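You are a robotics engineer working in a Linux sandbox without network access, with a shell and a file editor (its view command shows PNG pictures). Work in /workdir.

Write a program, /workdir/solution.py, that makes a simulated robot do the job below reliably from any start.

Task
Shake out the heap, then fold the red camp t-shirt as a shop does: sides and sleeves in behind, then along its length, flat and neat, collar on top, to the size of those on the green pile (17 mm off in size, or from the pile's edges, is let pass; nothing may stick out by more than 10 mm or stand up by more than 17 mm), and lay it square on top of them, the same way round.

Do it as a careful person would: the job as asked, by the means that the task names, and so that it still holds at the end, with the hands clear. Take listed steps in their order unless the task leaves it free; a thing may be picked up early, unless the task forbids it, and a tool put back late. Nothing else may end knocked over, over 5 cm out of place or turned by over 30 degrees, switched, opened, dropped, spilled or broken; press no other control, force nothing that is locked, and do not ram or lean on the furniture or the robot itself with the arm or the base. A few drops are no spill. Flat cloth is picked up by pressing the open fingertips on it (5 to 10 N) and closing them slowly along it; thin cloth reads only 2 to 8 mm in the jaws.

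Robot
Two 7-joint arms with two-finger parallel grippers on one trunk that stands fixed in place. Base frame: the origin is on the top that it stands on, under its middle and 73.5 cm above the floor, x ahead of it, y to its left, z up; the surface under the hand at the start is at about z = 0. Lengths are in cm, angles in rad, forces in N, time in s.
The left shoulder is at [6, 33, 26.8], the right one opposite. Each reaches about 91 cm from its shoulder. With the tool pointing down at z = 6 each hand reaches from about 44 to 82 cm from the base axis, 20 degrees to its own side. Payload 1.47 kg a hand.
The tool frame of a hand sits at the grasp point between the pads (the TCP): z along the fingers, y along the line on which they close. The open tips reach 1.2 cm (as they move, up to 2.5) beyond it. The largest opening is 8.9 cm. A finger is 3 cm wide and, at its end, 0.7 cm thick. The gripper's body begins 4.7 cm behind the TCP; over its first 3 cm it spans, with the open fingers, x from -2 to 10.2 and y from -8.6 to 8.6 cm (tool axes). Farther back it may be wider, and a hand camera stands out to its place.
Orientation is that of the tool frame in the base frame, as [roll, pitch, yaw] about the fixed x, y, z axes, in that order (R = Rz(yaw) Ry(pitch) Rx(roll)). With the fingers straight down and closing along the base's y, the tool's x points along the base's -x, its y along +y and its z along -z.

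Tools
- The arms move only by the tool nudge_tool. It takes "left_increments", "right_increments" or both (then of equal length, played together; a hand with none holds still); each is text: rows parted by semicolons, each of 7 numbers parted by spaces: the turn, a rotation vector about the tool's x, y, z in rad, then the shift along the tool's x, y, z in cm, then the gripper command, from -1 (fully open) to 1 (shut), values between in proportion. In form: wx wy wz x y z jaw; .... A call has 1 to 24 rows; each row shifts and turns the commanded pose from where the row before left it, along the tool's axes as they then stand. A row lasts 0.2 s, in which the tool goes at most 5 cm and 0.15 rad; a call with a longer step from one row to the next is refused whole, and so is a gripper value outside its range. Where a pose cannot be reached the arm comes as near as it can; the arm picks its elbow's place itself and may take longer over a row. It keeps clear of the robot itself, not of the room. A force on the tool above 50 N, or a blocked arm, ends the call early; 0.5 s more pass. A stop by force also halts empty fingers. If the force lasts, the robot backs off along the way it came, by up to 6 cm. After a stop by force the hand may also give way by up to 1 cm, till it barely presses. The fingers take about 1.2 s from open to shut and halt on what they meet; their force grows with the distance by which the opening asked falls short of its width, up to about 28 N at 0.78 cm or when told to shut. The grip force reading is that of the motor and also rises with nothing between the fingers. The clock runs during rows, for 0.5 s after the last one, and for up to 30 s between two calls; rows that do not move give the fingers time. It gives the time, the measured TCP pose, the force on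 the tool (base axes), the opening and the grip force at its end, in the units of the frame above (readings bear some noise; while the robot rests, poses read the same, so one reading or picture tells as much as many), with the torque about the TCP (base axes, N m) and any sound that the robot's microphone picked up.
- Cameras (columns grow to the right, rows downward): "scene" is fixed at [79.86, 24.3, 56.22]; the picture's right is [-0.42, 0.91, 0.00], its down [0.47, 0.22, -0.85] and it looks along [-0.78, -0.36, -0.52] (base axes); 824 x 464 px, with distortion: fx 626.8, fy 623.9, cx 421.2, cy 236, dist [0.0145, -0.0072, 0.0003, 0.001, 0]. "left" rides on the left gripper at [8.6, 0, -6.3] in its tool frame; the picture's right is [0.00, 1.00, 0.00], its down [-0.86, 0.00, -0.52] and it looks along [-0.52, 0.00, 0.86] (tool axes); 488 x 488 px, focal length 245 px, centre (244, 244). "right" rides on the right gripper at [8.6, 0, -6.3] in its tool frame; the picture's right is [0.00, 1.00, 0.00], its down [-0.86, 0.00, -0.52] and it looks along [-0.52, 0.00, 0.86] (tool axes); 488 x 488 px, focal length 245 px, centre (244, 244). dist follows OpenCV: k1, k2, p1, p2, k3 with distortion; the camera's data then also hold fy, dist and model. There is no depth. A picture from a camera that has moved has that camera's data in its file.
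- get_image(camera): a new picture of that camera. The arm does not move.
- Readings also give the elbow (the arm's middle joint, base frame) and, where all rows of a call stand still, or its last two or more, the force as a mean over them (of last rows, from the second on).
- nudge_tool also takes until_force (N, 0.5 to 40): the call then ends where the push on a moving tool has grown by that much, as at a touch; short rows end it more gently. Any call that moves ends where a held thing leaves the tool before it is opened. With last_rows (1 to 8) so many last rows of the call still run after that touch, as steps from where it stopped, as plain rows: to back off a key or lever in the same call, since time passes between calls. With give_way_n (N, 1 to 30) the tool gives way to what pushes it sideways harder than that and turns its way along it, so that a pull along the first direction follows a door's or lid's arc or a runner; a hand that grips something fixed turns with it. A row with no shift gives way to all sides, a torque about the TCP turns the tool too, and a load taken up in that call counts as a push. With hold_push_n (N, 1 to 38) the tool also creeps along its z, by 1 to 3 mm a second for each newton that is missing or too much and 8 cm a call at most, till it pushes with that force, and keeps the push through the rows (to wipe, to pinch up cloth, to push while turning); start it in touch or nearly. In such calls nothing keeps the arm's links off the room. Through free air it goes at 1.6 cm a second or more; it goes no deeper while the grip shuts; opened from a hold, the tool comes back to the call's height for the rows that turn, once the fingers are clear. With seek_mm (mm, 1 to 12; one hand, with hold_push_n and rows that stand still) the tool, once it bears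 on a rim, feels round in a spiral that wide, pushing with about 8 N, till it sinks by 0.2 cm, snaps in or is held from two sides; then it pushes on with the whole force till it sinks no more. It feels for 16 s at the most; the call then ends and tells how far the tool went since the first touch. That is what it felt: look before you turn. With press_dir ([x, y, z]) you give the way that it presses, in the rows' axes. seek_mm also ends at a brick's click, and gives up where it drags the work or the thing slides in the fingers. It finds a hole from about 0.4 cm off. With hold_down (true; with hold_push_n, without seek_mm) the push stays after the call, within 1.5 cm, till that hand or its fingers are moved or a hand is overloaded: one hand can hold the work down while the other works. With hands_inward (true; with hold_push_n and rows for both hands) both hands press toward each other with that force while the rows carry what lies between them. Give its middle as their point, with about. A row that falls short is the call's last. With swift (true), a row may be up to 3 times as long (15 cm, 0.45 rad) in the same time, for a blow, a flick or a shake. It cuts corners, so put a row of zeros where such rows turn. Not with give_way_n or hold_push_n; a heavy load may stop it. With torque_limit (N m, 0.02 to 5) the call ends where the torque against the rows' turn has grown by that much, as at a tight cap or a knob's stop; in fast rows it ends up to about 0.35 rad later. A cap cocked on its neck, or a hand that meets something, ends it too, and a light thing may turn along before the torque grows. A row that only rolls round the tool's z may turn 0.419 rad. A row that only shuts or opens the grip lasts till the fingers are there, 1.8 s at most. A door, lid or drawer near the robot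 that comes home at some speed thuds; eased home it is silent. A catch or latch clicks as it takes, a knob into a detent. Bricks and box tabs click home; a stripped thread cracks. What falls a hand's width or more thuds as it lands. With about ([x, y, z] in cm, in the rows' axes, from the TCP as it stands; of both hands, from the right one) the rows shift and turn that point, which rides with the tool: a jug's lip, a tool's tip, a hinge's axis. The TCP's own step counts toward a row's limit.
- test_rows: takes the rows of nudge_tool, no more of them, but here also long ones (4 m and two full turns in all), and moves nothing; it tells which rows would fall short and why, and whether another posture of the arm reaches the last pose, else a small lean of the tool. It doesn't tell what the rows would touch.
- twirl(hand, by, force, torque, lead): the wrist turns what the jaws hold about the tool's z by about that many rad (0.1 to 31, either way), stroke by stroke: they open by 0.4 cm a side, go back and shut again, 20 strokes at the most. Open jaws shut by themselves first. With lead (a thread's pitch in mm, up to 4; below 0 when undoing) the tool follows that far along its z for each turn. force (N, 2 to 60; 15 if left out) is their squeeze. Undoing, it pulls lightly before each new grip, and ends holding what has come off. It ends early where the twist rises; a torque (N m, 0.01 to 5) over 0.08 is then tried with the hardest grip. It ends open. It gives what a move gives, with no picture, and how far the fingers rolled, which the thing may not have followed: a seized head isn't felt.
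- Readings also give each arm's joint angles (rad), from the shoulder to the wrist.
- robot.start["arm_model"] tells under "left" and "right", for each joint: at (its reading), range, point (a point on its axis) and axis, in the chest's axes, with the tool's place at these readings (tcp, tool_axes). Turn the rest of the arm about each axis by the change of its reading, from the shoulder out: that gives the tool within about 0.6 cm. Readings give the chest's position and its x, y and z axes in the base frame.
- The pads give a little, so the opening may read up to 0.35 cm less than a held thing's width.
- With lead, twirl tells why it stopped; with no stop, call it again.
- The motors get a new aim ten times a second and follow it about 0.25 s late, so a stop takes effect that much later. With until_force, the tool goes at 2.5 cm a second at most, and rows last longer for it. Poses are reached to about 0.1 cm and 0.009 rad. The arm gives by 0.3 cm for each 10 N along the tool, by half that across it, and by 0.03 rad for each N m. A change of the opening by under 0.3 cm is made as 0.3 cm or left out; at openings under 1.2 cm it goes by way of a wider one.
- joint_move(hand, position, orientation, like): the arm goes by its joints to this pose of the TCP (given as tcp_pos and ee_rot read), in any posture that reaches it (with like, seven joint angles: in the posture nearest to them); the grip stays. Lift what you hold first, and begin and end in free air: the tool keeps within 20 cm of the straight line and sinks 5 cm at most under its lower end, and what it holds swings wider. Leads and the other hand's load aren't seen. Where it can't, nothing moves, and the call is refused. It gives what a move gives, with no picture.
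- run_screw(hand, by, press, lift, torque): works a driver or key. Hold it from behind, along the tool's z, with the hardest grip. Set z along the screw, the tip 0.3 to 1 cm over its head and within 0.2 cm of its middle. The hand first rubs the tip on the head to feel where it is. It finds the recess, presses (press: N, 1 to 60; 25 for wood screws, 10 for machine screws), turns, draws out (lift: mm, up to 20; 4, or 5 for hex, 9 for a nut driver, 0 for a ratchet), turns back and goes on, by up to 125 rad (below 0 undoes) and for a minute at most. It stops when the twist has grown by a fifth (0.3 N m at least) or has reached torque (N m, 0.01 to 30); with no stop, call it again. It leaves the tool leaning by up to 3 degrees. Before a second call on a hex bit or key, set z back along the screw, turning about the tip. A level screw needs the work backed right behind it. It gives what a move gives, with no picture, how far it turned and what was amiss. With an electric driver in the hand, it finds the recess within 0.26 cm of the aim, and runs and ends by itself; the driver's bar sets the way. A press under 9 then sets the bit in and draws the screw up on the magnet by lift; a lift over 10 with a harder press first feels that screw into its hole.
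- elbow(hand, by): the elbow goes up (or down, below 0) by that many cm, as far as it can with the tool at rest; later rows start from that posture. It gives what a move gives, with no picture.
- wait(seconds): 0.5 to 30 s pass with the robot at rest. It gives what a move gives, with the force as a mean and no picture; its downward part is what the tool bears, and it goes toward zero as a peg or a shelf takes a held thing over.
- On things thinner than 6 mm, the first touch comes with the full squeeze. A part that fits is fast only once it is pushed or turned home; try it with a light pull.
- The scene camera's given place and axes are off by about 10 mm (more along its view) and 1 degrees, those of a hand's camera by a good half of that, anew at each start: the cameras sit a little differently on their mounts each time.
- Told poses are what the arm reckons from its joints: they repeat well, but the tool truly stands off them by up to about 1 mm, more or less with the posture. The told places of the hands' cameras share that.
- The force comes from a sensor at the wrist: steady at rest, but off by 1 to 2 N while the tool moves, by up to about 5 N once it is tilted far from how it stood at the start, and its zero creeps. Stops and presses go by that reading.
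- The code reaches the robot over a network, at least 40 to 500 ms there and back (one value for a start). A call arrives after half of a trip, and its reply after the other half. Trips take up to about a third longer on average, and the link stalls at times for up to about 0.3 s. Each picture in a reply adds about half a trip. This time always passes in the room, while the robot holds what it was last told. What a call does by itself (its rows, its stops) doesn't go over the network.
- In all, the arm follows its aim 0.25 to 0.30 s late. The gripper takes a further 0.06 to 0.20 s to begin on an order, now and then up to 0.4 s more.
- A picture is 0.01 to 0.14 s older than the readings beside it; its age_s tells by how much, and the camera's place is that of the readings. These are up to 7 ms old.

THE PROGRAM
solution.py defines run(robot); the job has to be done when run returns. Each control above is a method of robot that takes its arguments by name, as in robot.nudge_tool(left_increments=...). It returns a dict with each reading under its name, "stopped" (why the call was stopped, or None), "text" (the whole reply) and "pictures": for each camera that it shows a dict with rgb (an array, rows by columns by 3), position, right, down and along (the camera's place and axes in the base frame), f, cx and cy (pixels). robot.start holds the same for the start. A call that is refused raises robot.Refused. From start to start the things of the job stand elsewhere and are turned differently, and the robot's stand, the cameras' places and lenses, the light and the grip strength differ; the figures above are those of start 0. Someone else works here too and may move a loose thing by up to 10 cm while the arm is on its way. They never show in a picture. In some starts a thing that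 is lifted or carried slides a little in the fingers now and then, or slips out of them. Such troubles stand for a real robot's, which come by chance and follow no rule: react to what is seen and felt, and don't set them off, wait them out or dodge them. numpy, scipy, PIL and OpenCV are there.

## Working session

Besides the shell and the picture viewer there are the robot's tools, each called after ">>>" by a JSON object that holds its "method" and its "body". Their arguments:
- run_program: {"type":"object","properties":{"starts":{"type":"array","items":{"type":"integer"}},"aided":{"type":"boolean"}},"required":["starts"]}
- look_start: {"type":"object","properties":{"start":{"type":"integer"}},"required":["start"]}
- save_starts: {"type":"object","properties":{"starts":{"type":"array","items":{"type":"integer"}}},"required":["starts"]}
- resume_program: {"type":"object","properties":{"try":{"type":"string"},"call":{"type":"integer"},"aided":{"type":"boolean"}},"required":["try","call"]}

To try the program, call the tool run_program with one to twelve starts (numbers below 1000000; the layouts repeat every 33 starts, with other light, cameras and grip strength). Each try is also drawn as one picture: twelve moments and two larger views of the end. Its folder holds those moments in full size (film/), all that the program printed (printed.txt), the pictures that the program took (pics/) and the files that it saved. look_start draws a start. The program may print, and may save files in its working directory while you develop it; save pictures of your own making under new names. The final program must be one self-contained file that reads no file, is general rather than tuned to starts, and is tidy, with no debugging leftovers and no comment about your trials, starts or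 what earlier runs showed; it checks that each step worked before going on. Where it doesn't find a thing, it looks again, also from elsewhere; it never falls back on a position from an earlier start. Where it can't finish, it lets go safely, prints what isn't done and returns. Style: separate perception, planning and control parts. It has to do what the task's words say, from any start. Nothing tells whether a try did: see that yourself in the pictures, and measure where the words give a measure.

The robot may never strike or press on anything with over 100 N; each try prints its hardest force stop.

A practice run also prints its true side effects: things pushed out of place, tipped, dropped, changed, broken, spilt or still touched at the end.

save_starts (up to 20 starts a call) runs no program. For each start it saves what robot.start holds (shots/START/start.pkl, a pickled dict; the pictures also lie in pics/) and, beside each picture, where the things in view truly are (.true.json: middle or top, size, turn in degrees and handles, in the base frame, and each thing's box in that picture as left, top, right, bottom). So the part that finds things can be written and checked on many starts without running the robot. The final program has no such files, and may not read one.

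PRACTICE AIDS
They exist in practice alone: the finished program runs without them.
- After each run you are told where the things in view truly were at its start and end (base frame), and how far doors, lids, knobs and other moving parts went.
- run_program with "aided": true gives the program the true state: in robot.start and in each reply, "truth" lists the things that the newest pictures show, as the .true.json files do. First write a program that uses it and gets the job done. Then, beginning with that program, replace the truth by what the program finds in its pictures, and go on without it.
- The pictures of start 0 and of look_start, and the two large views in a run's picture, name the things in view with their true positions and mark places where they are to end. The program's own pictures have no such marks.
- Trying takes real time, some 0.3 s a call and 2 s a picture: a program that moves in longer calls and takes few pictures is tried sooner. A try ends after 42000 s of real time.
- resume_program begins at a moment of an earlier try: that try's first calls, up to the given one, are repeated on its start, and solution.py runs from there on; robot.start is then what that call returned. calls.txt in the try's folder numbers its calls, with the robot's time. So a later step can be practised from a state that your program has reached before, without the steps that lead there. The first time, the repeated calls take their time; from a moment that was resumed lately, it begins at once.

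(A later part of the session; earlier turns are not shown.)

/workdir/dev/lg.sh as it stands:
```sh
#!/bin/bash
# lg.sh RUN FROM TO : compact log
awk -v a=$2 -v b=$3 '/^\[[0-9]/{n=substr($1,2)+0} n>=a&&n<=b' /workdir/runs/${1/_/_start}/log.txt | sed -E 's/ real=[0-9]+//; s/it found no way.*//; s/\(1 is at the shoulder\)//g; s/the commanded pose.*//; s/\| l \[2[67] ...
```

```bash
cd /workdir; python3 dev/held.py '037*'; python3 dev/held.py '036*';  dev/lg.sh 037_67 1 90 | cut -c1-230 | head -100
```

```text
037_67 t:-6 t:N8 (h4,N8)=0.38#60 (h4,S3)=0.76#81 t:-4 (h4,-4)=0.62#106 t:H4 (S4,H4)=0.40#131 (N6,H8)=0.66#151 t:h4 (s6,h4)=0.67#176 t:S4 (H4,S4)=0.67#201 t:s4 !_not_come_open
      t:h4 t:-5 (h3,-5)=0.57#260 (H4,-4)=0.73#280 (H5,S4)=0.61#299 t:s4 (h3,s4)=0.67#324 (S4,s7)=0.72#342 t:S6 (H4,S6)=0.70#367 t:s4 (h3,s4)=0.66#394 !_not_come_open
     
037_68 t:-6 t:s5 (h5,s5)=0.64#62 (S5,s3)=0.73#79 t:S4 (H4,S4)=0.61#106 t:s4 (h4,s4)=0.69#136 (S4,s6)=0.69#153 t:S4 (H5,S4)=0.62#181 t:s4 (h4,s4)=0.68#210 !_not_come_open
      t:h4 t:s5 (S5,s5)=0.75#263 (h3,H4)=0.94#286 !_is_1.8_cm_off
     
037_70 t:H7 t:S5 (Hs4,S5)=0.75#65 t:-7 (h4,-7)=0.58#94 (S4,-7)=0.73#114 t:S6 (H5,S6)=0.70#141 t:s4 (h4,s4)=0.66#170 (S4,s6)=0.71#187 t:S4 (H3,S4)=0.65#213 t:s4 !_not_come_open
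      t:h3 t:N6 (h4,N6)=0.52#278 (h5,S4)=0.70#297 t:-6 (hS3,-6)=0.63#322 (S4,s10)=0.46#338 !s_do_not_reach
     
037_78 t:H6 t:-4 (H4,-4)=0.55#58 (hs4,-6)=0.68#78 t:s6 (h2,s6)=0.69#107 (S4,s4)=0.73#124 t:S5 (H4,S5)=0.62#153 t:s4 (h2,s4)=0.68#182 (S4,s8)=0.71#199 t:S5 !not_come_along
      t:H5 t:N6 (Hh5,N6)=0.41#254 !s_do_not_reach
      t:Hh5 t:N4 (H4,N4)=0.44#305 (h4,N4)=0.74#326 t:s4 (h4,s4)=0.57#351 (S4,s4)=0.71#368 t:S5 !not_come_along
     
037_80 t:-6 t:Ss7 (h6,Ss7)=0.52#59 t:s4 (h4,s4)=0.67#87 (S4,s8)=0.70#106 t:S4 (H4,S4)=0.63#135 t:s4 (h3,s4)=0.65#162 (S4,s8)=0.71#180 t:S5 (H4,S5)=0.62#208 t:s4 !_not_come_open
      t:h4 t:-4 (h4,-4)=0.56#270 (HS5,-4)=0.44#287 (h4,-4)=0.45#307 (HS4,-6)=0.72#327 (H4,S4)=0.61#344 t:s4 (h4,s4)=0.65#369 (S4,s8)=0.71#388 t:S5 !_not_come_open
     
037_81 t:-5 t:s8 !not_come_along
      t:h4 t:-4 !not_come_along
      t:h4 t:s4 !not_come_along
      t:h3 t:-4 !not_come_along
      t:h4 t:s4 !not_come_along
      t:h6 t:s4 !not_come_along
      t:hS5 t:s4 !not_come_along
      t:hS4 t:H4 !not_come_along
      t:N4 t:H4 !not_come_along
      t:-5 t:H8 !not_come_along
      t:N6 t:h5 !not_come_along
      t:N4 t:Hh4 !not_come_along
     
037_84 t:H6 t:-5 (H3,-5)=0.53#62 (hs3,-4)=0.63#84 !s_do_not_reach
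      t:s5 t:S4 (Hs5,S4)=0.69#128 t:s5 (h3,s5)=0.65#156 (S4,s8)=0.70#174 t:S4 (H4,S4)=0.60#202 t:s4 (h4,s4)=0.64#230 (S4,s8)=0.71#248 t:S4 (H4,S4)=0.64#276 t:s4 !_not_come_open
     
037_86 t:H6 t:-6 (H4,-6)=0.60#62 (s4,-6)=0.69#82 t:s5 (h3,s5)=0.67#110 (S4,s4)=0.71#129 t:S6 (H4,S6)=0.63#156 t:s4 (h4,s4)=0.66#184 (S4,s8)=0.68#201 t:S5 !_not_come_open
      t:s6 t:S4 (H4,S4)=0.63#266 t:s4 (h5,s4)=0.62#296 (S5,s7)=0.70#313 t:S4 (H4,S4)=0.61#341 t:s4 (h4,s4)=0.63#371 (S4,s6)=0.69#389 t:S6 (H4,S6)=0.63#417 t:s5 !_not_come_open
     
037_87 t:-7 t:S6 (H4,S6)=0.55#60 t:s4 (h4,s4)=0.66#90 (S4,s6)=0.70#107 t:S4 (H4,S4)=0.60#135 t:s4 (h4,s4)=0.67#163 (S5,s8)=0.70#180 t:S4 (H4,S4)=0.69#207 t:s5 !_not_come_open
      t:h6 t:-4 (H5,-4)=0.48#276 (hs4,-6)=0.81#296 t:s4 (h4,s4)=0.61#321 (S4,s4)=0.72#339 t:S6 (H5,S6)=0.60#367 t:s4 (h5,s4)=0.68#397 (S4,s6)=0.70#415 t:S5 !_not_come_open
     
037_91 t:H6 t:S4 (H4,S4)=0.54#62 (s4,S4)=0.72#79 t:s4 (h4,s4)=0.66#107 (S4,s4)=0.70#125 t:S4 (H4,S4)=0.63#153 t:s4 (h4,s4)=0.68#181 (S4,s5)=0.70#199 t:S4 !_not_come_open
      t:-7 t:S4 (s6,S4)=0.44#267 (H4,S6)=0.43#287 !s_do_not_reach
     
037_96 t:H5 t:-6 (H7,-6)=0.60#62 (s4,-5)=0.68#82 t:s6 (h2,s6)=0.61#110 (S4,s6)=0.72#129 (h3,H4)=0.97#152 !_is_1.7_cm_off
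      t:h7 t:sN4 (h4,sN4)=0.36#241 (h7,S4)=0.73#260 t:-5 (h5,-5)=0.58#285 t:H4 (S4,H4)=0.68#313 (S5,s4)=0.75#330 t:S4 (H3,S4)=0.61#359 t:s4 (h5,s4)=0.67#387 !_not_come_open
     
037_97 t:H6 t:S4 (H4,S4)=0.67#61 t:s4 (S4,s4)=0.78#89 (h3,H3)=0.94#111 !_is_2.1_cm_off
      t:H4 t:-6 (H5,-6)=0.48#198 (s4,-5)=0.69#217 (H4,-7)=0.52#236 (h5,-5)=0.84#255 t:s5 (h4,s5)=0.65#281 (S4,s6)=0.69#301 t:S5 (H5,S5)=0.64#331 t:s5 !_not_come_open
     
036_37 t:H7 t:S6 (H4,S6)=0.74#65 !ie_on_its_back
      t:-7 (SN8,-7)=0.54#101 (S6,s4)=0.72#121 (h3,H4)=0.90#141 !_is_4.2_cm_off
      t:S7 t:H6 (S7,H6)=0.70#232 (S6,s4)=0.75#252 (h3,H4)=0.89#272 !_is_5.3_cm_off
     
036_41 t:-7 t:S7 (H6,S7)=0.59#60 !ie_on_its_back
      t:H6 (S6,H6)=0.65#88 (S4,s4)=0.73#105 (h3,H4)=0.94#125 !_is_1.9_cm_off
      t:-6 t:h3 (-7,h3)=0.56#301 !ie_on_its_back
     
036_43 t:-8 t:s7 (h7,s7)=0.32#62 !_not_come_open
      t:h8 t:N6 (h8,N6)=0.48#105 (h7,S4)=0.78#124 !s_not_lie_free
      t:h7 (s7,h7)=0.74#156 !ie_on_its_back
      t:s6 (S7,s6)=0.66#186 (h4,H4)=0.97#209 !_is_1.6_cm_off
     
036_45 t:-9 t:s7 (h3,s7)=0.65#64 (S4,s6)=0.69#81 (h3,H3)=0.89#100 !e_measured_one
      t:S4 t:H4 (SN7,H4)=0.37#154 !_not_come_open
      t:SN6 t:H7 (SN6,H7)=0.68#198 (S7,s4)=0.73#215 (h4,H4)=0.86#234 !e_measured_one
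      t:S7 t:H6 (S6,H6)=0.38#324 !_not_come_open
     
036_50 t:-7 t:s4 (h4,s4)=0.63#61 (S4,s6)=0.69#78 (h3,H4)=0.92#98 !_is_3.6_cm_off
      t:S4 t:H7 (SN8,H7)=0.46#184 !_not_come_open
      t:N8 t:H7 (S7,H7)=0.64#228 (S6,s4)=0.75#247 (h4,H4)=0.89#267 !s_not_lie_flat
     
036_51 t:H8 t:S8 (H9,S8)=0.29#63 !_not_come_open
      t:Hs8 t:-8 (H3,-8)=0.39#108 !_not_come_open
      t:H4 t:-8 (H4,-8)=0.37#155 !_not_come_open
      t:H4 t:S8 (Hs6,S8)=0.49#201 !ie_on_its_back
     
036_54 t:-8 t:s4 (S4,s4)=0.73#63 (h5,H4)=0.90#86 !something_hard
      t:h4 t:s4 (S4,s4)=0.72#197 (h4,H3)=0.93#220 !_is_2.1_cm_off
      t:S4 t:H4 (Ss8,H4)=0.60#307 (S8,s4)=0.72#325 (h4,H4)=0.90#345 !s_not_lie_flat
     
036_55 t:-8 t:S7 (Hs7,S7)=0.37#61 !_not_come_open
      t:Hs10 t:S6 (H3,S6)=0.50#104 !ie_on_its_back
      t:H7 t:S8 (H4,S8)=0.49#145 !ie_on_its_back
      t:H3 t:S8 (s4,S8)=0.47#186 (s6,h7)=0.60#207 !s_not_lie_free
      t:s4 (S4,s4)=0.71#237 (h4,H4)=0.91#260
036_58 t:H7 t:S4 (H7,S4)=0.66#59 !ie_on_its_back
      t:H6 (S7,H6)=0.66#89 (S6,s5)=0.75#108 (h4,H4)=0.82#128 !_is_4.9_cm_off
      t:S6 t:H6 (S6,H6)=0.60#218 !s_do_not_reach
      t:S4 (H6,S4)=0.42#257 !_not_come_open
     
036_63 t:H8 t:-8 (Hhs7,-8)=0.43#61 !ie_on_its_back
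      t:H8 t:S4 (H4,S4)=0.60#109 !ie_on_its_back
      t:H4 (S6,H4)=0.55#140 (S7,s4)=0.72#159 (h4,H4)=0.96#179 !e_measured_one
      t:h4 t:s4 (h8,s4)=0.64#263 (S4,s7)=0.73#282 (h4,H4)=0.97#302
036_64 t:H8 t:S7 (s4,S7)=0.83#60 (H4,h4)=0.96#81 !es_on_its_back
      t:H3 (S4,H3)=0.69#109 (S4,s4)=0.72#126 (h4,H6)=0.94#145 !something_hard
      t:h3 t:s4 (h7,s4)=0.62#213 (S4,s7)=0.71#231 (h4,H4)=0.95#250 !_is_6.2_cm_off
     
036_65 t:H9 t:-8 (Hs9,-8)=0.53#61 !ie_on_its_back
      t:h3 (-6,h3)=0.55#92 (S8,s4)=0.74#111 (h3,H4)=0.89#131 !_is_4.7_cm_off
      t:S8 t:H4 (sN6,H4)=0.35#203 !_not_come_open
      t:S7 t:H8 (SN8,H8)=0.51#248 (N8,h4)=0.50#267 !s_not_lie_free
     
[1] travel/swing t=2.1 | l [34.9,17.8,34.3] F[0.0,0.3,0.0] g8.89 e54 j-0.4,-2.4 | r [28.8,-36.8,47.9] F[0.1,-0.1,0.1] g8.89 e52 j-0.3,-1.4 
[2] travel/swing t=4.4 | l [28.8,36.8,47.9] F[0.1,-0.4,-0.2] g8.89 e52 j-0.3,-1.4 | r [28.8,-36.8,47.9] F[0.3,-0.2,0.0] g8.89 e52 j-0.3,-1.4 
[3] look left survey/survey [[[43.9, -2.6, 0.1], [50.2, -2.2, 0.1], [57.0, -0.2, 0.2], [43.0, -8.7, 0.1]], [55.3, -4.4, 1.7], 0.2, 9.2]
[4] look right survey/survey [[[43.9, -2.6, 0.1], [50.2, -2.2, 0.1], [57.0, -0.2, 0.2], [43.0, -8.7, 0.1]], [55.3, -4.4, 1.7], 0.2, 9.2]
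[5] travel/swing t=8.8 | l [35.1,19.9,49.9] F[0.1,0.1,0.0] g8.89 e54 j0.2,0.4 | r [28.8,-36.8,47.9] F[0.2,-0.1,0.2] g8.89 e52 j-0.3,-1.4 
[6] travel/swing t=11.9 | l [35.1,20.0,49.9] F[0.4,-0.1,0.0] g8.89 e54 j0.2,0.4 | r [35.1,-20.0,49.9] F[0.0,-0.2,-0.2] g8.89 e54 j0.1,0.4 
[7] look left survey/survey [[[43.9, -2.6, 0.1], [50.2, -2.2, 0.1], [57.0, -0.2, 0.2], [43.0, -8.7, 0.1]], [55.3, -4.4, 1.7], 0.2, 9.2]
[8] look right survey/survey [[[43.9, -2.6, 0.1], [50.2, -2.2, 0.1], [57.0, -0.2, 0.2], [43.0, -8.7, 0.1]], [55.3, -4.4, 1.7], 0.2, 9.2]
[9] travel/swing t=15.1 | l [35.1,20.0,49.9] F[-0.1,-0.1,0.1] g8.89 e54 j0.2,0.4 | r [28.1,-38.0,51.9] F[0.1,-0.1,-0.1] g8.89 e51 j-0.0,-0.2 
[10] travel/swing t=16.9 | l [28.1,38.0,51.9] F[0.2,0.0,0.6] g8.89 e51 j-0.0,-0.2 | r [28.1,-38.0,51.9] F[0.2,-0.1,-0.1] g8.89 e51 j-0.0,-0.2 
[11] look left survey/survey [[[43.9, -2.6, 0.1], [50.2, -2.2, 0.1], [57.0, -0.2, 0.2], [43.0, -8.7, 0.1]], [55.3, -4.4, 1.7], 0.2, 9.2]
[12] look right survey/survey [[[43.9, -2.6, 0.1], [50.2, -2.2, 0.1], [57.0, -0.2, 0.2], [43.0, -8.7, 0.1]], [55.3, -4.4, 1.7], 0.2, 9.2]
[13] travel/swing t=21.7 | l [28.1,38.0,51.8] F[-0.1,-0.2,-0.1] g8.89 e51 j-0.0,-0.2 | r [39.8,-15.2,37.9] F[0.2,-0.3,0.0] g8.89 e56 j0.3,1.9 
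[14] travel/swing t=25.3 | l [39.8,15.2,37.8] F[-0.1,0.3,-0.1] g8.89 e56 j0.3,2.0 | r [39.8,-15.2,37.9] F[0.3,0.1,0.0] g8.89 e56 j0.3,1.9 
[15] look left survey/survey [[[43.9, -2.6, 0.1], [50.2, -2.2, 0.1], [57.0, -0.2, 0.2], [43.0, -8.7, 0.1]], [55.3, -4.4, 1.7], 0.2, 9.2]
[16] look right survey/survey [[[43.9, -2.6, 0.1], [50.2, -2.2, 0.1], [57.0, -0.2, 0.2], [43.0, -8.7, 0.1]], [55.3, -4.4, 1.7], 0.2, 9.2]
[17] travel/swing t=34.8 | l [39.8,15.2,37.9] F[0.1,0.1,0.0] g8.89 e56 j0.3,1.9 
[18] travel/swing t=38.4 | l [45.4,41.2,41.9] F[-0.1,-0.1,0.0] g8.89 e56 j-0.1,-0.2 
[19] look left seek/look [[[43.9, -2.6, 0.1], [50.2, -2.2, 0.1], [57.0, -0.2, 0.2], [43.0, -8.7, 0.1]], [55.3, -4.4, 1.7], 0.2, 9.2]
[20] travel/swing t=41.1 
[21] travel/swing t=44.4 | r [42.5,-3.9,49.8] F[-0.1,0.0,0.3] g8.89 e56 j0.2,0.7 
[22] look right seek/look [[[43.9, -2.6, 0.1], [50.2, -2.2, 0.1], [57.0, -0.2, 0.2], [43.0, -8.7, 0.1]], [55.3, -4.4, 1.7], 0.2, 9.2]
[23] travel/swing t=49.7 | r [46.4,3.5,18.5] F[0.1,0.0,0.3] g8.89 e54 j0.0,-1.5 
[24] test take/can_reach
[25] take/take t=52.2 | r [46.3,3.5,3.7] F[0.0,-0.1,1.1] g4.0 e50 j0.0,-1.5 
[26] take/take t=55.5 | r [46.8,3.2,3.2] F[-0.5,0.9,6.0] g0.65 e50 j0.0,-1.6 
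[27] trail/carry t=59.4 | r [40.7,3.3,58.0] F[-0.1,-0.4,0.0] g0.5 e55 j0.1,-0.8 
[28] shake/carry t=63.4 | r [40.6,3.3,58.0] F[-0.2,-0.2,-0.3] g0.5 e56 j0.0,-0.8 
[29] trail/carry t=69.1 | r [42.0,-32.0,4.5] F[-0.1,1.0,2.0] g0.5 e56 j-0.4,-1.6 
[30] test release/can_reach
[31] release/release t=71.9 | r [42.0,-35.0,7.5] F[0.1,-0.1,-0.1] g2.05 e56 j-0.4,-1.6 
[32] look/travel t=73.4 | r [41.9,-35.0,18.4] F[0.3,0.4,-0.2] g2.05 e56 j-0.4,-1.5 
[33] travel/swing t=77.0 | r [34.1,-8.0,49.9] F[0.1,0.0,0.1] g2.05 e56 j0.3,0.7 
[34] look right seek/look [[[46.7, -25.0, 4.7], [47.8, -26.9, 0.2], [43.6, -9.4, 0.1], [42.3, -3.1, 2.5]], [36.3, -5.8, 0.8], 0.28, 6.1]
[35] travel/swing t=80.0 | r [34.8,-19.5,49.9] F[-0.1,0.0,0.2] g2.05 e54 j0.1,0.4 
[36] look right seek/look [[[46.7, -25.0, 4.7], [47.8, -26.9, 0.2], [43.6, -9.4, 0.1], [42.3, -3.1, 2.5]], [36.3, -5.8, 0.8], 0.28, 6.1]
[37] travel/swing t=83.2 | r [34.8,-5.5,18.5] F[0.1,-0.1,0.4] g2.05 e56 j0.3,1.4 
[38] test take/can_reach
[39] take/take t=85.9 | r [34.7,-5.5,3.8] F[0.0,0.0,0.7] g4.0 e55 j0.3,1.5 
[40] take/take t=89.2 | r [34.4,-5.0,3.0] F[0.5,-1.2,6.5] g0.79 e55 j0.3,1.6 
[41] trail/carry t=95.5 | r [40.5,3.1,58.0] F[-0.2,-0.2,-0.2] g0.68 e56 j0.2,-0.8 
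[42] shake/carry t=98.8 | r [40.4,3.1,58.0] F[-0.2,-0.1,-0.3] g0.65 e56 j0.2,-0.8 
[43] trail/carry t=105.3 | r [41.9,-32.0,4.6] F[0.0,0.1,0.5] g0.65 e56 j-0.3,-1.5 
[44] travel/swing t=107.8 | l [34.0,6.0,41.9] F[0.1,-0.5,0.3] g8.89 e56 j0.2,0.8 | r [41.9,-31.9,4.6] F[0.0,0.1,0.3] g0.65 e56 j-0.3,-1.5 
[45] look left take_far_tip/look [[[33.7, 3.2, 1.1], [44.7, 11.3, 0.2], [47.6, -10.1, 0.3], [37.0, -29.0, 0.1]], [41.9, -29.8, 0.9], 0.38, 4.3]
[46] travel/swing t=111.8 | l [44.3,9.9,18.5] F[0.2,-0.2,0.3] g8.89 e56 j-0.0,-1.1 | r [41.9,-31.9,4.6] F[0.0,0.1,0.3] g0.65 e56 j-0.3,-1.5 
[47] test take/can_reach
[48] take/take t=114.4 | l [44.2,9.8,3.7] F[-0.2,-0.1,0.3] g4.03 e54 j-0.0,-1.1 | r [41.9,-31.9,4.6] F[0.1,0.0,0.3] g0.65 e56 j-0.3,-1.5 
[49] take/take t=117.7 | l [44.4,10.2,2.7] F[0.0,-1.9,6.6] g0.4 e53 j-0.0,-1.1 | r [41.9,-31.9,4.6] F[0.1,0.2,0.2] g0.65 e56 j-0.3,-1.5 
[50] take_far_tip/carry t=121.4 | l [48.2,17.1,43.0] F[0.4,-0.5,-0.2] g0.4 e56 j-0.1,-1.2 | r [48.1,-25.2,43.5] F[0.2,0.3,-0.1] g0.65 e57 j-0.1,-1.4 
[51] stretch/carry t=124.4 | l [48.2,19.4,43.0] F[0.2,-1.6,0.1] g0.4 e56 j-0.1,-1.3 | r [48.1,-27.7,43.4] F[0.1,1.5,0.1] g0.65 e56 j-0.2,-1.4 
[52] shake/carry t=126.9 | l [48.3,19.5,43.1] F[0.2,-1.3,0.1] g0.4 e56 j-0.1,-1.3 | r [48.0,-27.6,43.5] F[0.1,1.1,-0.2] g0.65 e56 j-0.1,-1.4 
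[53] drape/carry t=132.0 | l [25.8,18.9,3.3] F[0.4,-0.5,0.7] g0.4 e56 j0.1,-1.0 | r [25.9,-26.8,3.4] F[0.9,0.1,2.4] g0.65 e55 j-0.1,-1.2 
[54] test release/can_reach
[55] test release/can_reach
[56] release/release t=135.4 | l [22.8,18.9,6.3] F[0.0,-0.2,0.1] g1.94 e54 j0.1,-0.9 | r [22.9,-26.9,6.4] F[0.2,0.0,0.2] g2.02 e49 j-0.5,-0.9 
[57] look/travel t=136.9 | l [22.9,18.8,18.6] F[0.2,-0.1,0.3] g1.94 e48 j0.1,-0.9 | r [22.9,-26.8,18.5] F[0.2,0.0,0.2] g2.02 e44 j-0.4,-0.9 
[58] travel/swing t=139.5 | r [22.9,-26.8,18.5] F[0.1,-0.1,0.2] g2.02 e44 j-0.4,-0.9 
[59] travel/swing t=142.5 | r [35.1,-4.1,49.9] F[0.0,-0.1,0.0] g2.02 e56 j0.2,0.8 
[60] look right seek/look [[[31.0, 7.4, 0.2], [25.7, 19.4, 0.2], [43.2, -8.0, 1.0], [20.1, -22.5, 0.1]], [24.6, -24.5, 0.6], 0.38, 3.9]
[61] travel/swing t=145.5 | r [22.8,-5.9,49.9] F[0.0,-0.1,0.2] g2.02 e55 j0.3,0.9 
[62] look right seek/look [[[31.0, 7.4, 0.2], [25.7, 19.4, 0.2], [43.2, -8.0, 1.0], [20.1, -22.5, 0.1]], [24.6, -24.5, 0.6], 0.38, 3.9]
[63] look right seek/look [[[31.0, 7.4, 0.2], [25.7, 19.4, 0.2], [43.2, -8.0, 1.0], [20.1, -22.5, 0.1]], [24.6, -24.5, 0.6], 0.38, 3.9]
[64] travel/swing t=151.7 | r [41.5,-7.3,18.5] F[-0.2,0.1,0.5] g2.02 e56 j-0.0,-1.6 
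[65] travel/swing t=154.9 | l [25.7,17.6,18.5] F[-0.2,-0.1,0.1] g1.94 e49 j-0.5,0.1 | r [41.5,-7.3,18.6] F[0.0,0.0,0.4] g2.02 e56 j-0.0,-1.6 
[66] test take/can_reach
[67] take/take t=157.4 | l [25.8,17.6,3.7] F[-0.2,0.0,0.3] g3.96 e55 j-0.8,0.1 | r [41.4,-7.4,3.6] F[0.1,0.2,0.5] g3.96 e54 j-0.0,-1.6 
[68] take/take t=160.8 | l [25.7,17.8,2.6] F[1.5,0.1,7.1] g0.4 e56 j-0.8,0.1 | r [41.9,-7.7,2.7] F[-1.8,1.0,7.6] g0.32 e54 j-0.0,-1.6 
[69] take_sleeves/carry t=164.1 | l [47.9,11.2,43.1] F[-0.1,0.0,-0.3] g0.4 e56 j-1.2,-1.2 | r [48.0,-19.2,43.2] F[-0.1,0.4,0.1] g0.32 e56 j-0.1,-1.2 
[70] stretch/carry t=166.4 | l [47.9,13.2,43.1] F[-0.2,-1.2,-0.2] g0.4 e56 j-1.2,-1.2 | r [47.9,-21.0,43.2] F[-0.1,1.3,-0.1] g0.32 e56 j-0.1,-1.3 STOP stopped in row 7 (left hand): the force on the tool changed by as much as was a
[71] shake/carry t=169.7 | l [47.9,13.2,43.1] F[0.0,-1.6,-0.3] g0.4 e56 j-1.2,-1.2 | r [48.0,-21.1,43.1] F[-0.1,1.4,-0.2] g0.32 e56 j-0.1,-1.3 
[72] drape/raise_elbows t=170.9 | l [47.9,13.2,43.1] F[-0.1,-1.5,-0.1] g0.4 e56 j-1.2,-1.2 | r [48.0,-21.1,43.1] F[-0.1,1.5,-0.1] g0.32 e56 j-0.1,-1.3 
[73] drape/carry t=175.9 | l [25.9,12.4,3.3] F[0.2,-0.6,0.6] g0.4 e54 j-1.8,-1.4 | r [25.8,-20.3,3.5] F[0.0,0.3,1.1] g0.32 e56 j0.1,-1.0 
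[74] test release/can_reach
[75] test release/can_reach
[76] release/release t=179.2 | l [22.9,12.3,6.4] F[0.2,-0.2,0.1] g2.05 e50 j-2.0,-1.4 | r [22.8,-20.4,6.4] F[-0.1,0.2,0.2] g1.94 e53 j0.1,-1.0 
[77] travel/raise_elbows t=180.4 | l [22.9,12.3,6.3] F[0.2,-0.3,0.1] g2.02 e51 j-2.0,-1.3 | r [22.9,-20.4,6.4] F[-0.2,0.1,0.1] g1.94 e53 j0.1,-1.0 
[78] look/travel t=182.0 | l [22.9,12.4,18.5] F[-0.1,-0.3,0.1] g2.02 e41 j-2.2,-1.5 | r [22.9,-20.3,18.6] F[-0.1,0.0,0.5] g1.94 e48 j0.0,-1.0 
[79] travel/swing t=187.0 | r [22.9,-20.3,18.5] F[-0.1,-0.2,0.1] g1.94 e48 j0.0,-1.0 
[80] travel/swing t=190.2 | r [35.2,-4.0,49.8] F[-0.4,0.0,-0.2] g1.94 e56 j0.2,0.8 
[81] look right seek/look [[[40.9, 20.9, 1.2], [20.8, 11.9, 0.8], [23.4, -21.3, 1.2], [47.0, -3.4, 0.1]], [48.4, -21.0, 0.3], 0.76, 3.4]
[82] look right seek/look [[[40.9, 20.9, 1.2], [20.8, 11.9, 0.8], [23.4, -21.3, 1.2], [47.0, -3.4, 0.1]], [48.4, -21.0, 0.3], 0.76, 3.4]
[83] travel/swing t=195.6 | r [52.6,-18.0,18.5] F[-0.3,0.0,0.2] g1.94 e55 j-0.1,-1.7 
[84] test take/can_reach
[85] take/take t=198.2 | r [52.6,-18.0,3.6] F[-0.3,-0.1,0.3] g3.96 e52 j0.0,-1.7 
[86] take/take t=201.5 | r [53.0,-18.4,2.8] F[0.4,1.3,5.8] g0.36 e52 j0.0,-1.7 
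[87] trail/carry t=205.6 | r [40.6,3.6,57.8] F[-0.4,-0.1,-0.5] g0.32 e55 j0.4,-0.7 
[88] shake/carry t=208.9 | r [40.5,3.6,57.9] F[-0.4,-0.1,-0.4] g0.32 e55 j0.4,-0.7 
[89] trail/carry t=215.2 | r [42.0,-31.7,4.2] F[-0.1,0.1,0.2] g0.32 e56 j-0.1,-1.6 
[90] travel/swing t=217.8 | l [34.1,5.9,41.8] F[0.0,0.1,-0.2] g2.02 e56 j0.2,0.8 | r [42.0,-31.8,4.2] F[-0.2,0.1,0.1] g0.32 e56 j-0.1,-1.6 
```

```bash
cd /workdir; cat dev/sv.py; diff old/src_036/f_job.py src/f_job.py | head -150; diff old/src_036/c_things.py src/c_things.py
```

```text
from sh import *
"calibrated top views of runs: sv.py COLS WIDTH run[:first[:last]] ..."
cols=int(sys.argv[1]); ims=[]
for a in sys.argv[2:]:
    d,*rg=a.split(':'); d='/workdir/runs/'+d.replace('_','_start'); lo,hi=([int(x) for x in rg]+[0,9999][len(rg):])
    rec=pickle.load(open(d+'/rec.pkl','rb')); M=rec[0].get('notes',{}).get('mounts'); L=list(looks(d))
    for i,(f,r,t) in enumerate(L):
        lab=d.split('start')[-1]+' #'+str(r['n'])
        if 'survey' in r['tag'] or not lo<=r['n']<=hi: continue
        if i+1<len(L) and L[i+1][1]['n']<=r['n']+2 and L[i+1][1]['tag']==r['tag'] and r['cam']!='scene' and t and L[i+1][2] and L[i+1][2]['own_corners']==t['own_corners'] and not os.environ.get('ALL'): continue
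        if r['cam']=='scene':
            im=cv2.imread(f); im=cv2.resize(im,(600,338)); im=np.pad(im,((0,202),(0,0),(0,0))); cv2.putText(im,lab,(5,22),0,0.7,(255,255,255),2); ims.append(im); continue
        v=View(r['cam'],load(f),M[r['cam']])
        if v.axes[2,2]>-0.6 or v.eye[2]<35:
            im=np.pad(cv2.resize(cv2.imread(f),(540,540)),((0,0),(0,60),(0,0))); cv2.putText(im,lab,(5,22),0,0.7,(255,255,255),2); ims.append(im); continue
        if 'pile' in r['tag']: continue
        im=top(v,t,lab) if v.eye[2]>48.5 else top(v,t,lab,half=(16.2,18),res=0.06,z=6.6 if t and t['top_z']>6.5 else 1.8)
        g=[q for q in r['truth'] or [] if 'green' in q['name'] and q['centre'][2]>3]
        if g and v.eye[2]<48.5:
            B=Box(np.array(g[0]['centre'][:2]),direction(rad(g[0]['yaw']+90)),18.9,22.9)
            Q=np.array([B.at(a*9.45,b*11.45) for a,b in((1,1),(1,-1),(-1,-1),(-1,1))])
            cv2.polylines(im,[((Q-v.eye[:2]+[16.2,18])[:,::-1]/0.06).round().astype(np.int32)],True,(255,255,0),1)
        ims.append(im)
mont(ims,cols,min(600,1900//cols),'/workdir/dev/m.png')
33c33
<         self.hands.travel({hand: view_pose((*xy, height), SIDE[hand] * math.pi + turn)})
---
>         self.hands.travel({hand: view_pose(hand, xy, height, SIDE[hand] * math.pi + turn)})
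64c64
<     def flat_shirt(self, sides=HANDS):
---
>     def flat_shirt(self):
67d66
<         share = 0.0
71,72c70,72
<         if hem:
<             self.spread, share = fit_spread(cloth, hem, self.table, sides)
---
>         if not hem:
>             raise Setback("the hem does not lie straight")
>         self.spread, share = fit_spread(cloth, hem, self.table)
99,103c99,100
<     def trail(self, depth):
<         """Lifts the shirt by its leftmost tip, shakes it and trails it, which swaps its sides.
< 
<         Tells whether once is enough: that tip was a true corner, and the sides were not known to be right.
<         """
---
>     def trail(self, way, depth):
>         """Lifts the shirt by its farthest tip in a way, shakes it and trails it, so that the opposite tip lies free."""
105,107c102,103
<         enough = area(cloth.mask) > 750 and not self.spread
<         self.hands.carry(self.take(bundle_lifts(cloth, self.airing, self.room, depth)))
<         self.places["red"], self.spread = self.airing.at(-4, 15), None
---
>         self.hands.carry(self.take(bundle_lifts(cloth, way, self.airing, self.room, depth)))
>         self.places["red"] = self.airing.at(-4, 15)
112d107
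<         return enough
122a118,121
>     def take_diagonal(self, way):
>         self.persist(self.trail, way)
>         self.persist(self.take_far_tip)
> 
131c130
<     def take_hem(self, depth):
---
>     def take_hem(self, outward, depth):
133c132
<         hem = find_hem(cloth, self.airing.ahead)
---
>         hem = find_hem(cloth, outward)
145c144
<         self.release({hand: -site.ahead for hand in HANDS}, sweep_off(3.2))
---
>         self.release({hand: -site.ahead for hand in HANDS}, sweep_off(3.2 if site is self.folding else 2.0))
149,161c148,157
<         """From any state to one in which the hem lies free on the far side."""
<         if not self.persist(self.trail):
<             self.release({RIGHT: self.airing.outward(RIGHT)}, sweep_off(2.0))
<             self.persist(self.trail)
<         self.persist(self.take_far_tip)
<         self.drape(self.airing, 47.0, CORNER_HANG)
<         cloth = self.shirt(self.airing, 0.6)
<         if not find_hem(cloth, self.airing.ahead):
<             if cloth.shows_front():
<                 raise Setback("the shirt would come to lie on its back")
<             if area(cloth.mask) < 650:
<                 raise Setback("the shirt has not come open")
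<             self.persist(self.take_sleeves)
---
>         """From any state to one in which the shirt lies on its back with the hem free on the far side.
> 
>         Which side comes to lie on top depends on the tip that the right hand holds, so another tip turns the shirt over.
>         """
>         ahead = self.airing.ahead
>         near_left = unit(self.airing.outward(LEFT) - 0.5 * ahead)
>         self.persist(self.trail, near_left)
>         self.release({RIGHT: self.airing.outward(RIGHT)}, sweep_off(2.0))
>         self.take_diagonal(near_left)
>         for _ in range(7):
162a159,168
>             cloth = self.shirt(self.airing, 0.6)
>             if find_hem(cloth, ahead):
>                 if cloth.shows_front():
>                     return
>                 self.take_diagonal(near_left)
>             elif cloth.shows_front() and area(cloth.mask) > 650:
>                 self.take_diagonal(ahead)
>             else:
>                 self.persist(self.take_sleeves)
>         raise Setback("the shirt does not come open")
168c174
<         self.hands.stretch(goals, 1.1)
---
>         self.hands.stretch(goals, 1.4)
172,173c178,179
<         """Draws the sleeves out, twice at the most; a tip that stays tucked under is hidden by the folds."""
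<         for least_cover in (0.93, 0.86, 0.55):
---
>         """Draws the sleeves out and tells whether the shirt is fit to be folded; the folds hide a turned-over cuff."""
>         for least_cover in (0.85, 0.5, 0.4):
176,181c182,186
<                 raise Setback("the shirt does not lie flat")
<             if sleeve_cover(cloth, self.spread, self.table) > least_cover:
<                 return
<             if least_cover > 0.8:
<                 self.persist(self.pull_sleeves)
<         raise Setback("a sleeve does not lie flat")
---
>                 return False
>             cover = sleeve_cover(cloth, self.spread, self.table)
>             if cover > least_cover or cover < 0.25 or least_cover < 0.5:
>                 return cover > least_cover
>             self.persist(self.pull_sleeves)
184,186c189,194
<         self.persist(self.take_hem)
<         self.drape(self.folding, 28.8, HEM_HANG)
<         self.smooth_out()
---
>         for outward in (self.airing.ahead, -self.folding.ahead, -self.folding.ahead):
>             self.persist(self.take_hem, outward)
>             self.drape(self.folding, 28.8, HEM_HANG)
>             if self.smooth_out():
>                 return
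>         raise Setback("the shirt does not lie flat")
190,192c198,199
<     def fold_side(self, side, depth):
<         half = self.room.pile.width / 2
<         cloth, _ = self.flat_shirt(HANDS if side == RIGHT else [LEFT])
---
>     def fold_parts(self, side, parts, depth):
>         cloth, half = self.shirt(self.folding, 0.5), self.room.pile.width / 2
195c202
<             self.demand("the first side", np.abs(errors).max(), 1.6)
---
>             self.demand("the first side", max(errors.max(), -0.6 * errors.min()), 1.5)
197,198c204,213
<         self.hands.carry(self.take(side_folds(cloth, self.spread, side, half, self.room, depth)), step=3.5)
<         self.release({hand: -self.spread.frame().outward(side) for hand in HANDS}, sweep_off(2.2))
---
>         self.hands.carry(self.take(side_folds(cloth, self.spread, side, parts, half, self.room, depth)), step=3.5)
>         self.release({hand: -self.spread.frame().outward(side) for hand in self.hands.shut()}, sweep_off(2.2))
> 
>     def fold_side(self, side):
>         """Folds a side in with both hands, or part by part where there is room for one hand only."""
>         try:
>             self.persist(self.fold_parts, side, ("sleeve", "hem"))
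>         except OutOfReach:
>             for part in ("hem", "sleeve"):
>                 self.persist(self.fold_parts, side, (part,))
207c222
<         """Where the shoulders hang over the table's edge, draws the strip back."""
---
38a39,42
>     def end(self, which):
>         """The middle of the end that lies ahead (1) or behind (-1)."""
>         return self.at(0, which * self.length / 2)
> 
158c162
< def fit_spread(cloth, hem, table, sides=HANDS):
---
> def fit_spread(cloth, hem, table):
171,172c175
<     unfolded = np.any([SIDE[side] * OUTLINE[:, 0] > -7 for side in sides], axis=0)
<     points = OUTLINE[unfolded & (sample(table, hem.centre + OUTLINE @ spread_of(guess).axes) > 0.5)]
---
>     points = OUTLINE[sample(table, hem.centre + OUTLINE @ spread_of(guess).axes) > 0.5]
```

```bash
cd /workdir; python3 dev/sv.py 5 037_68:60:290
```

```text
(no output)
```

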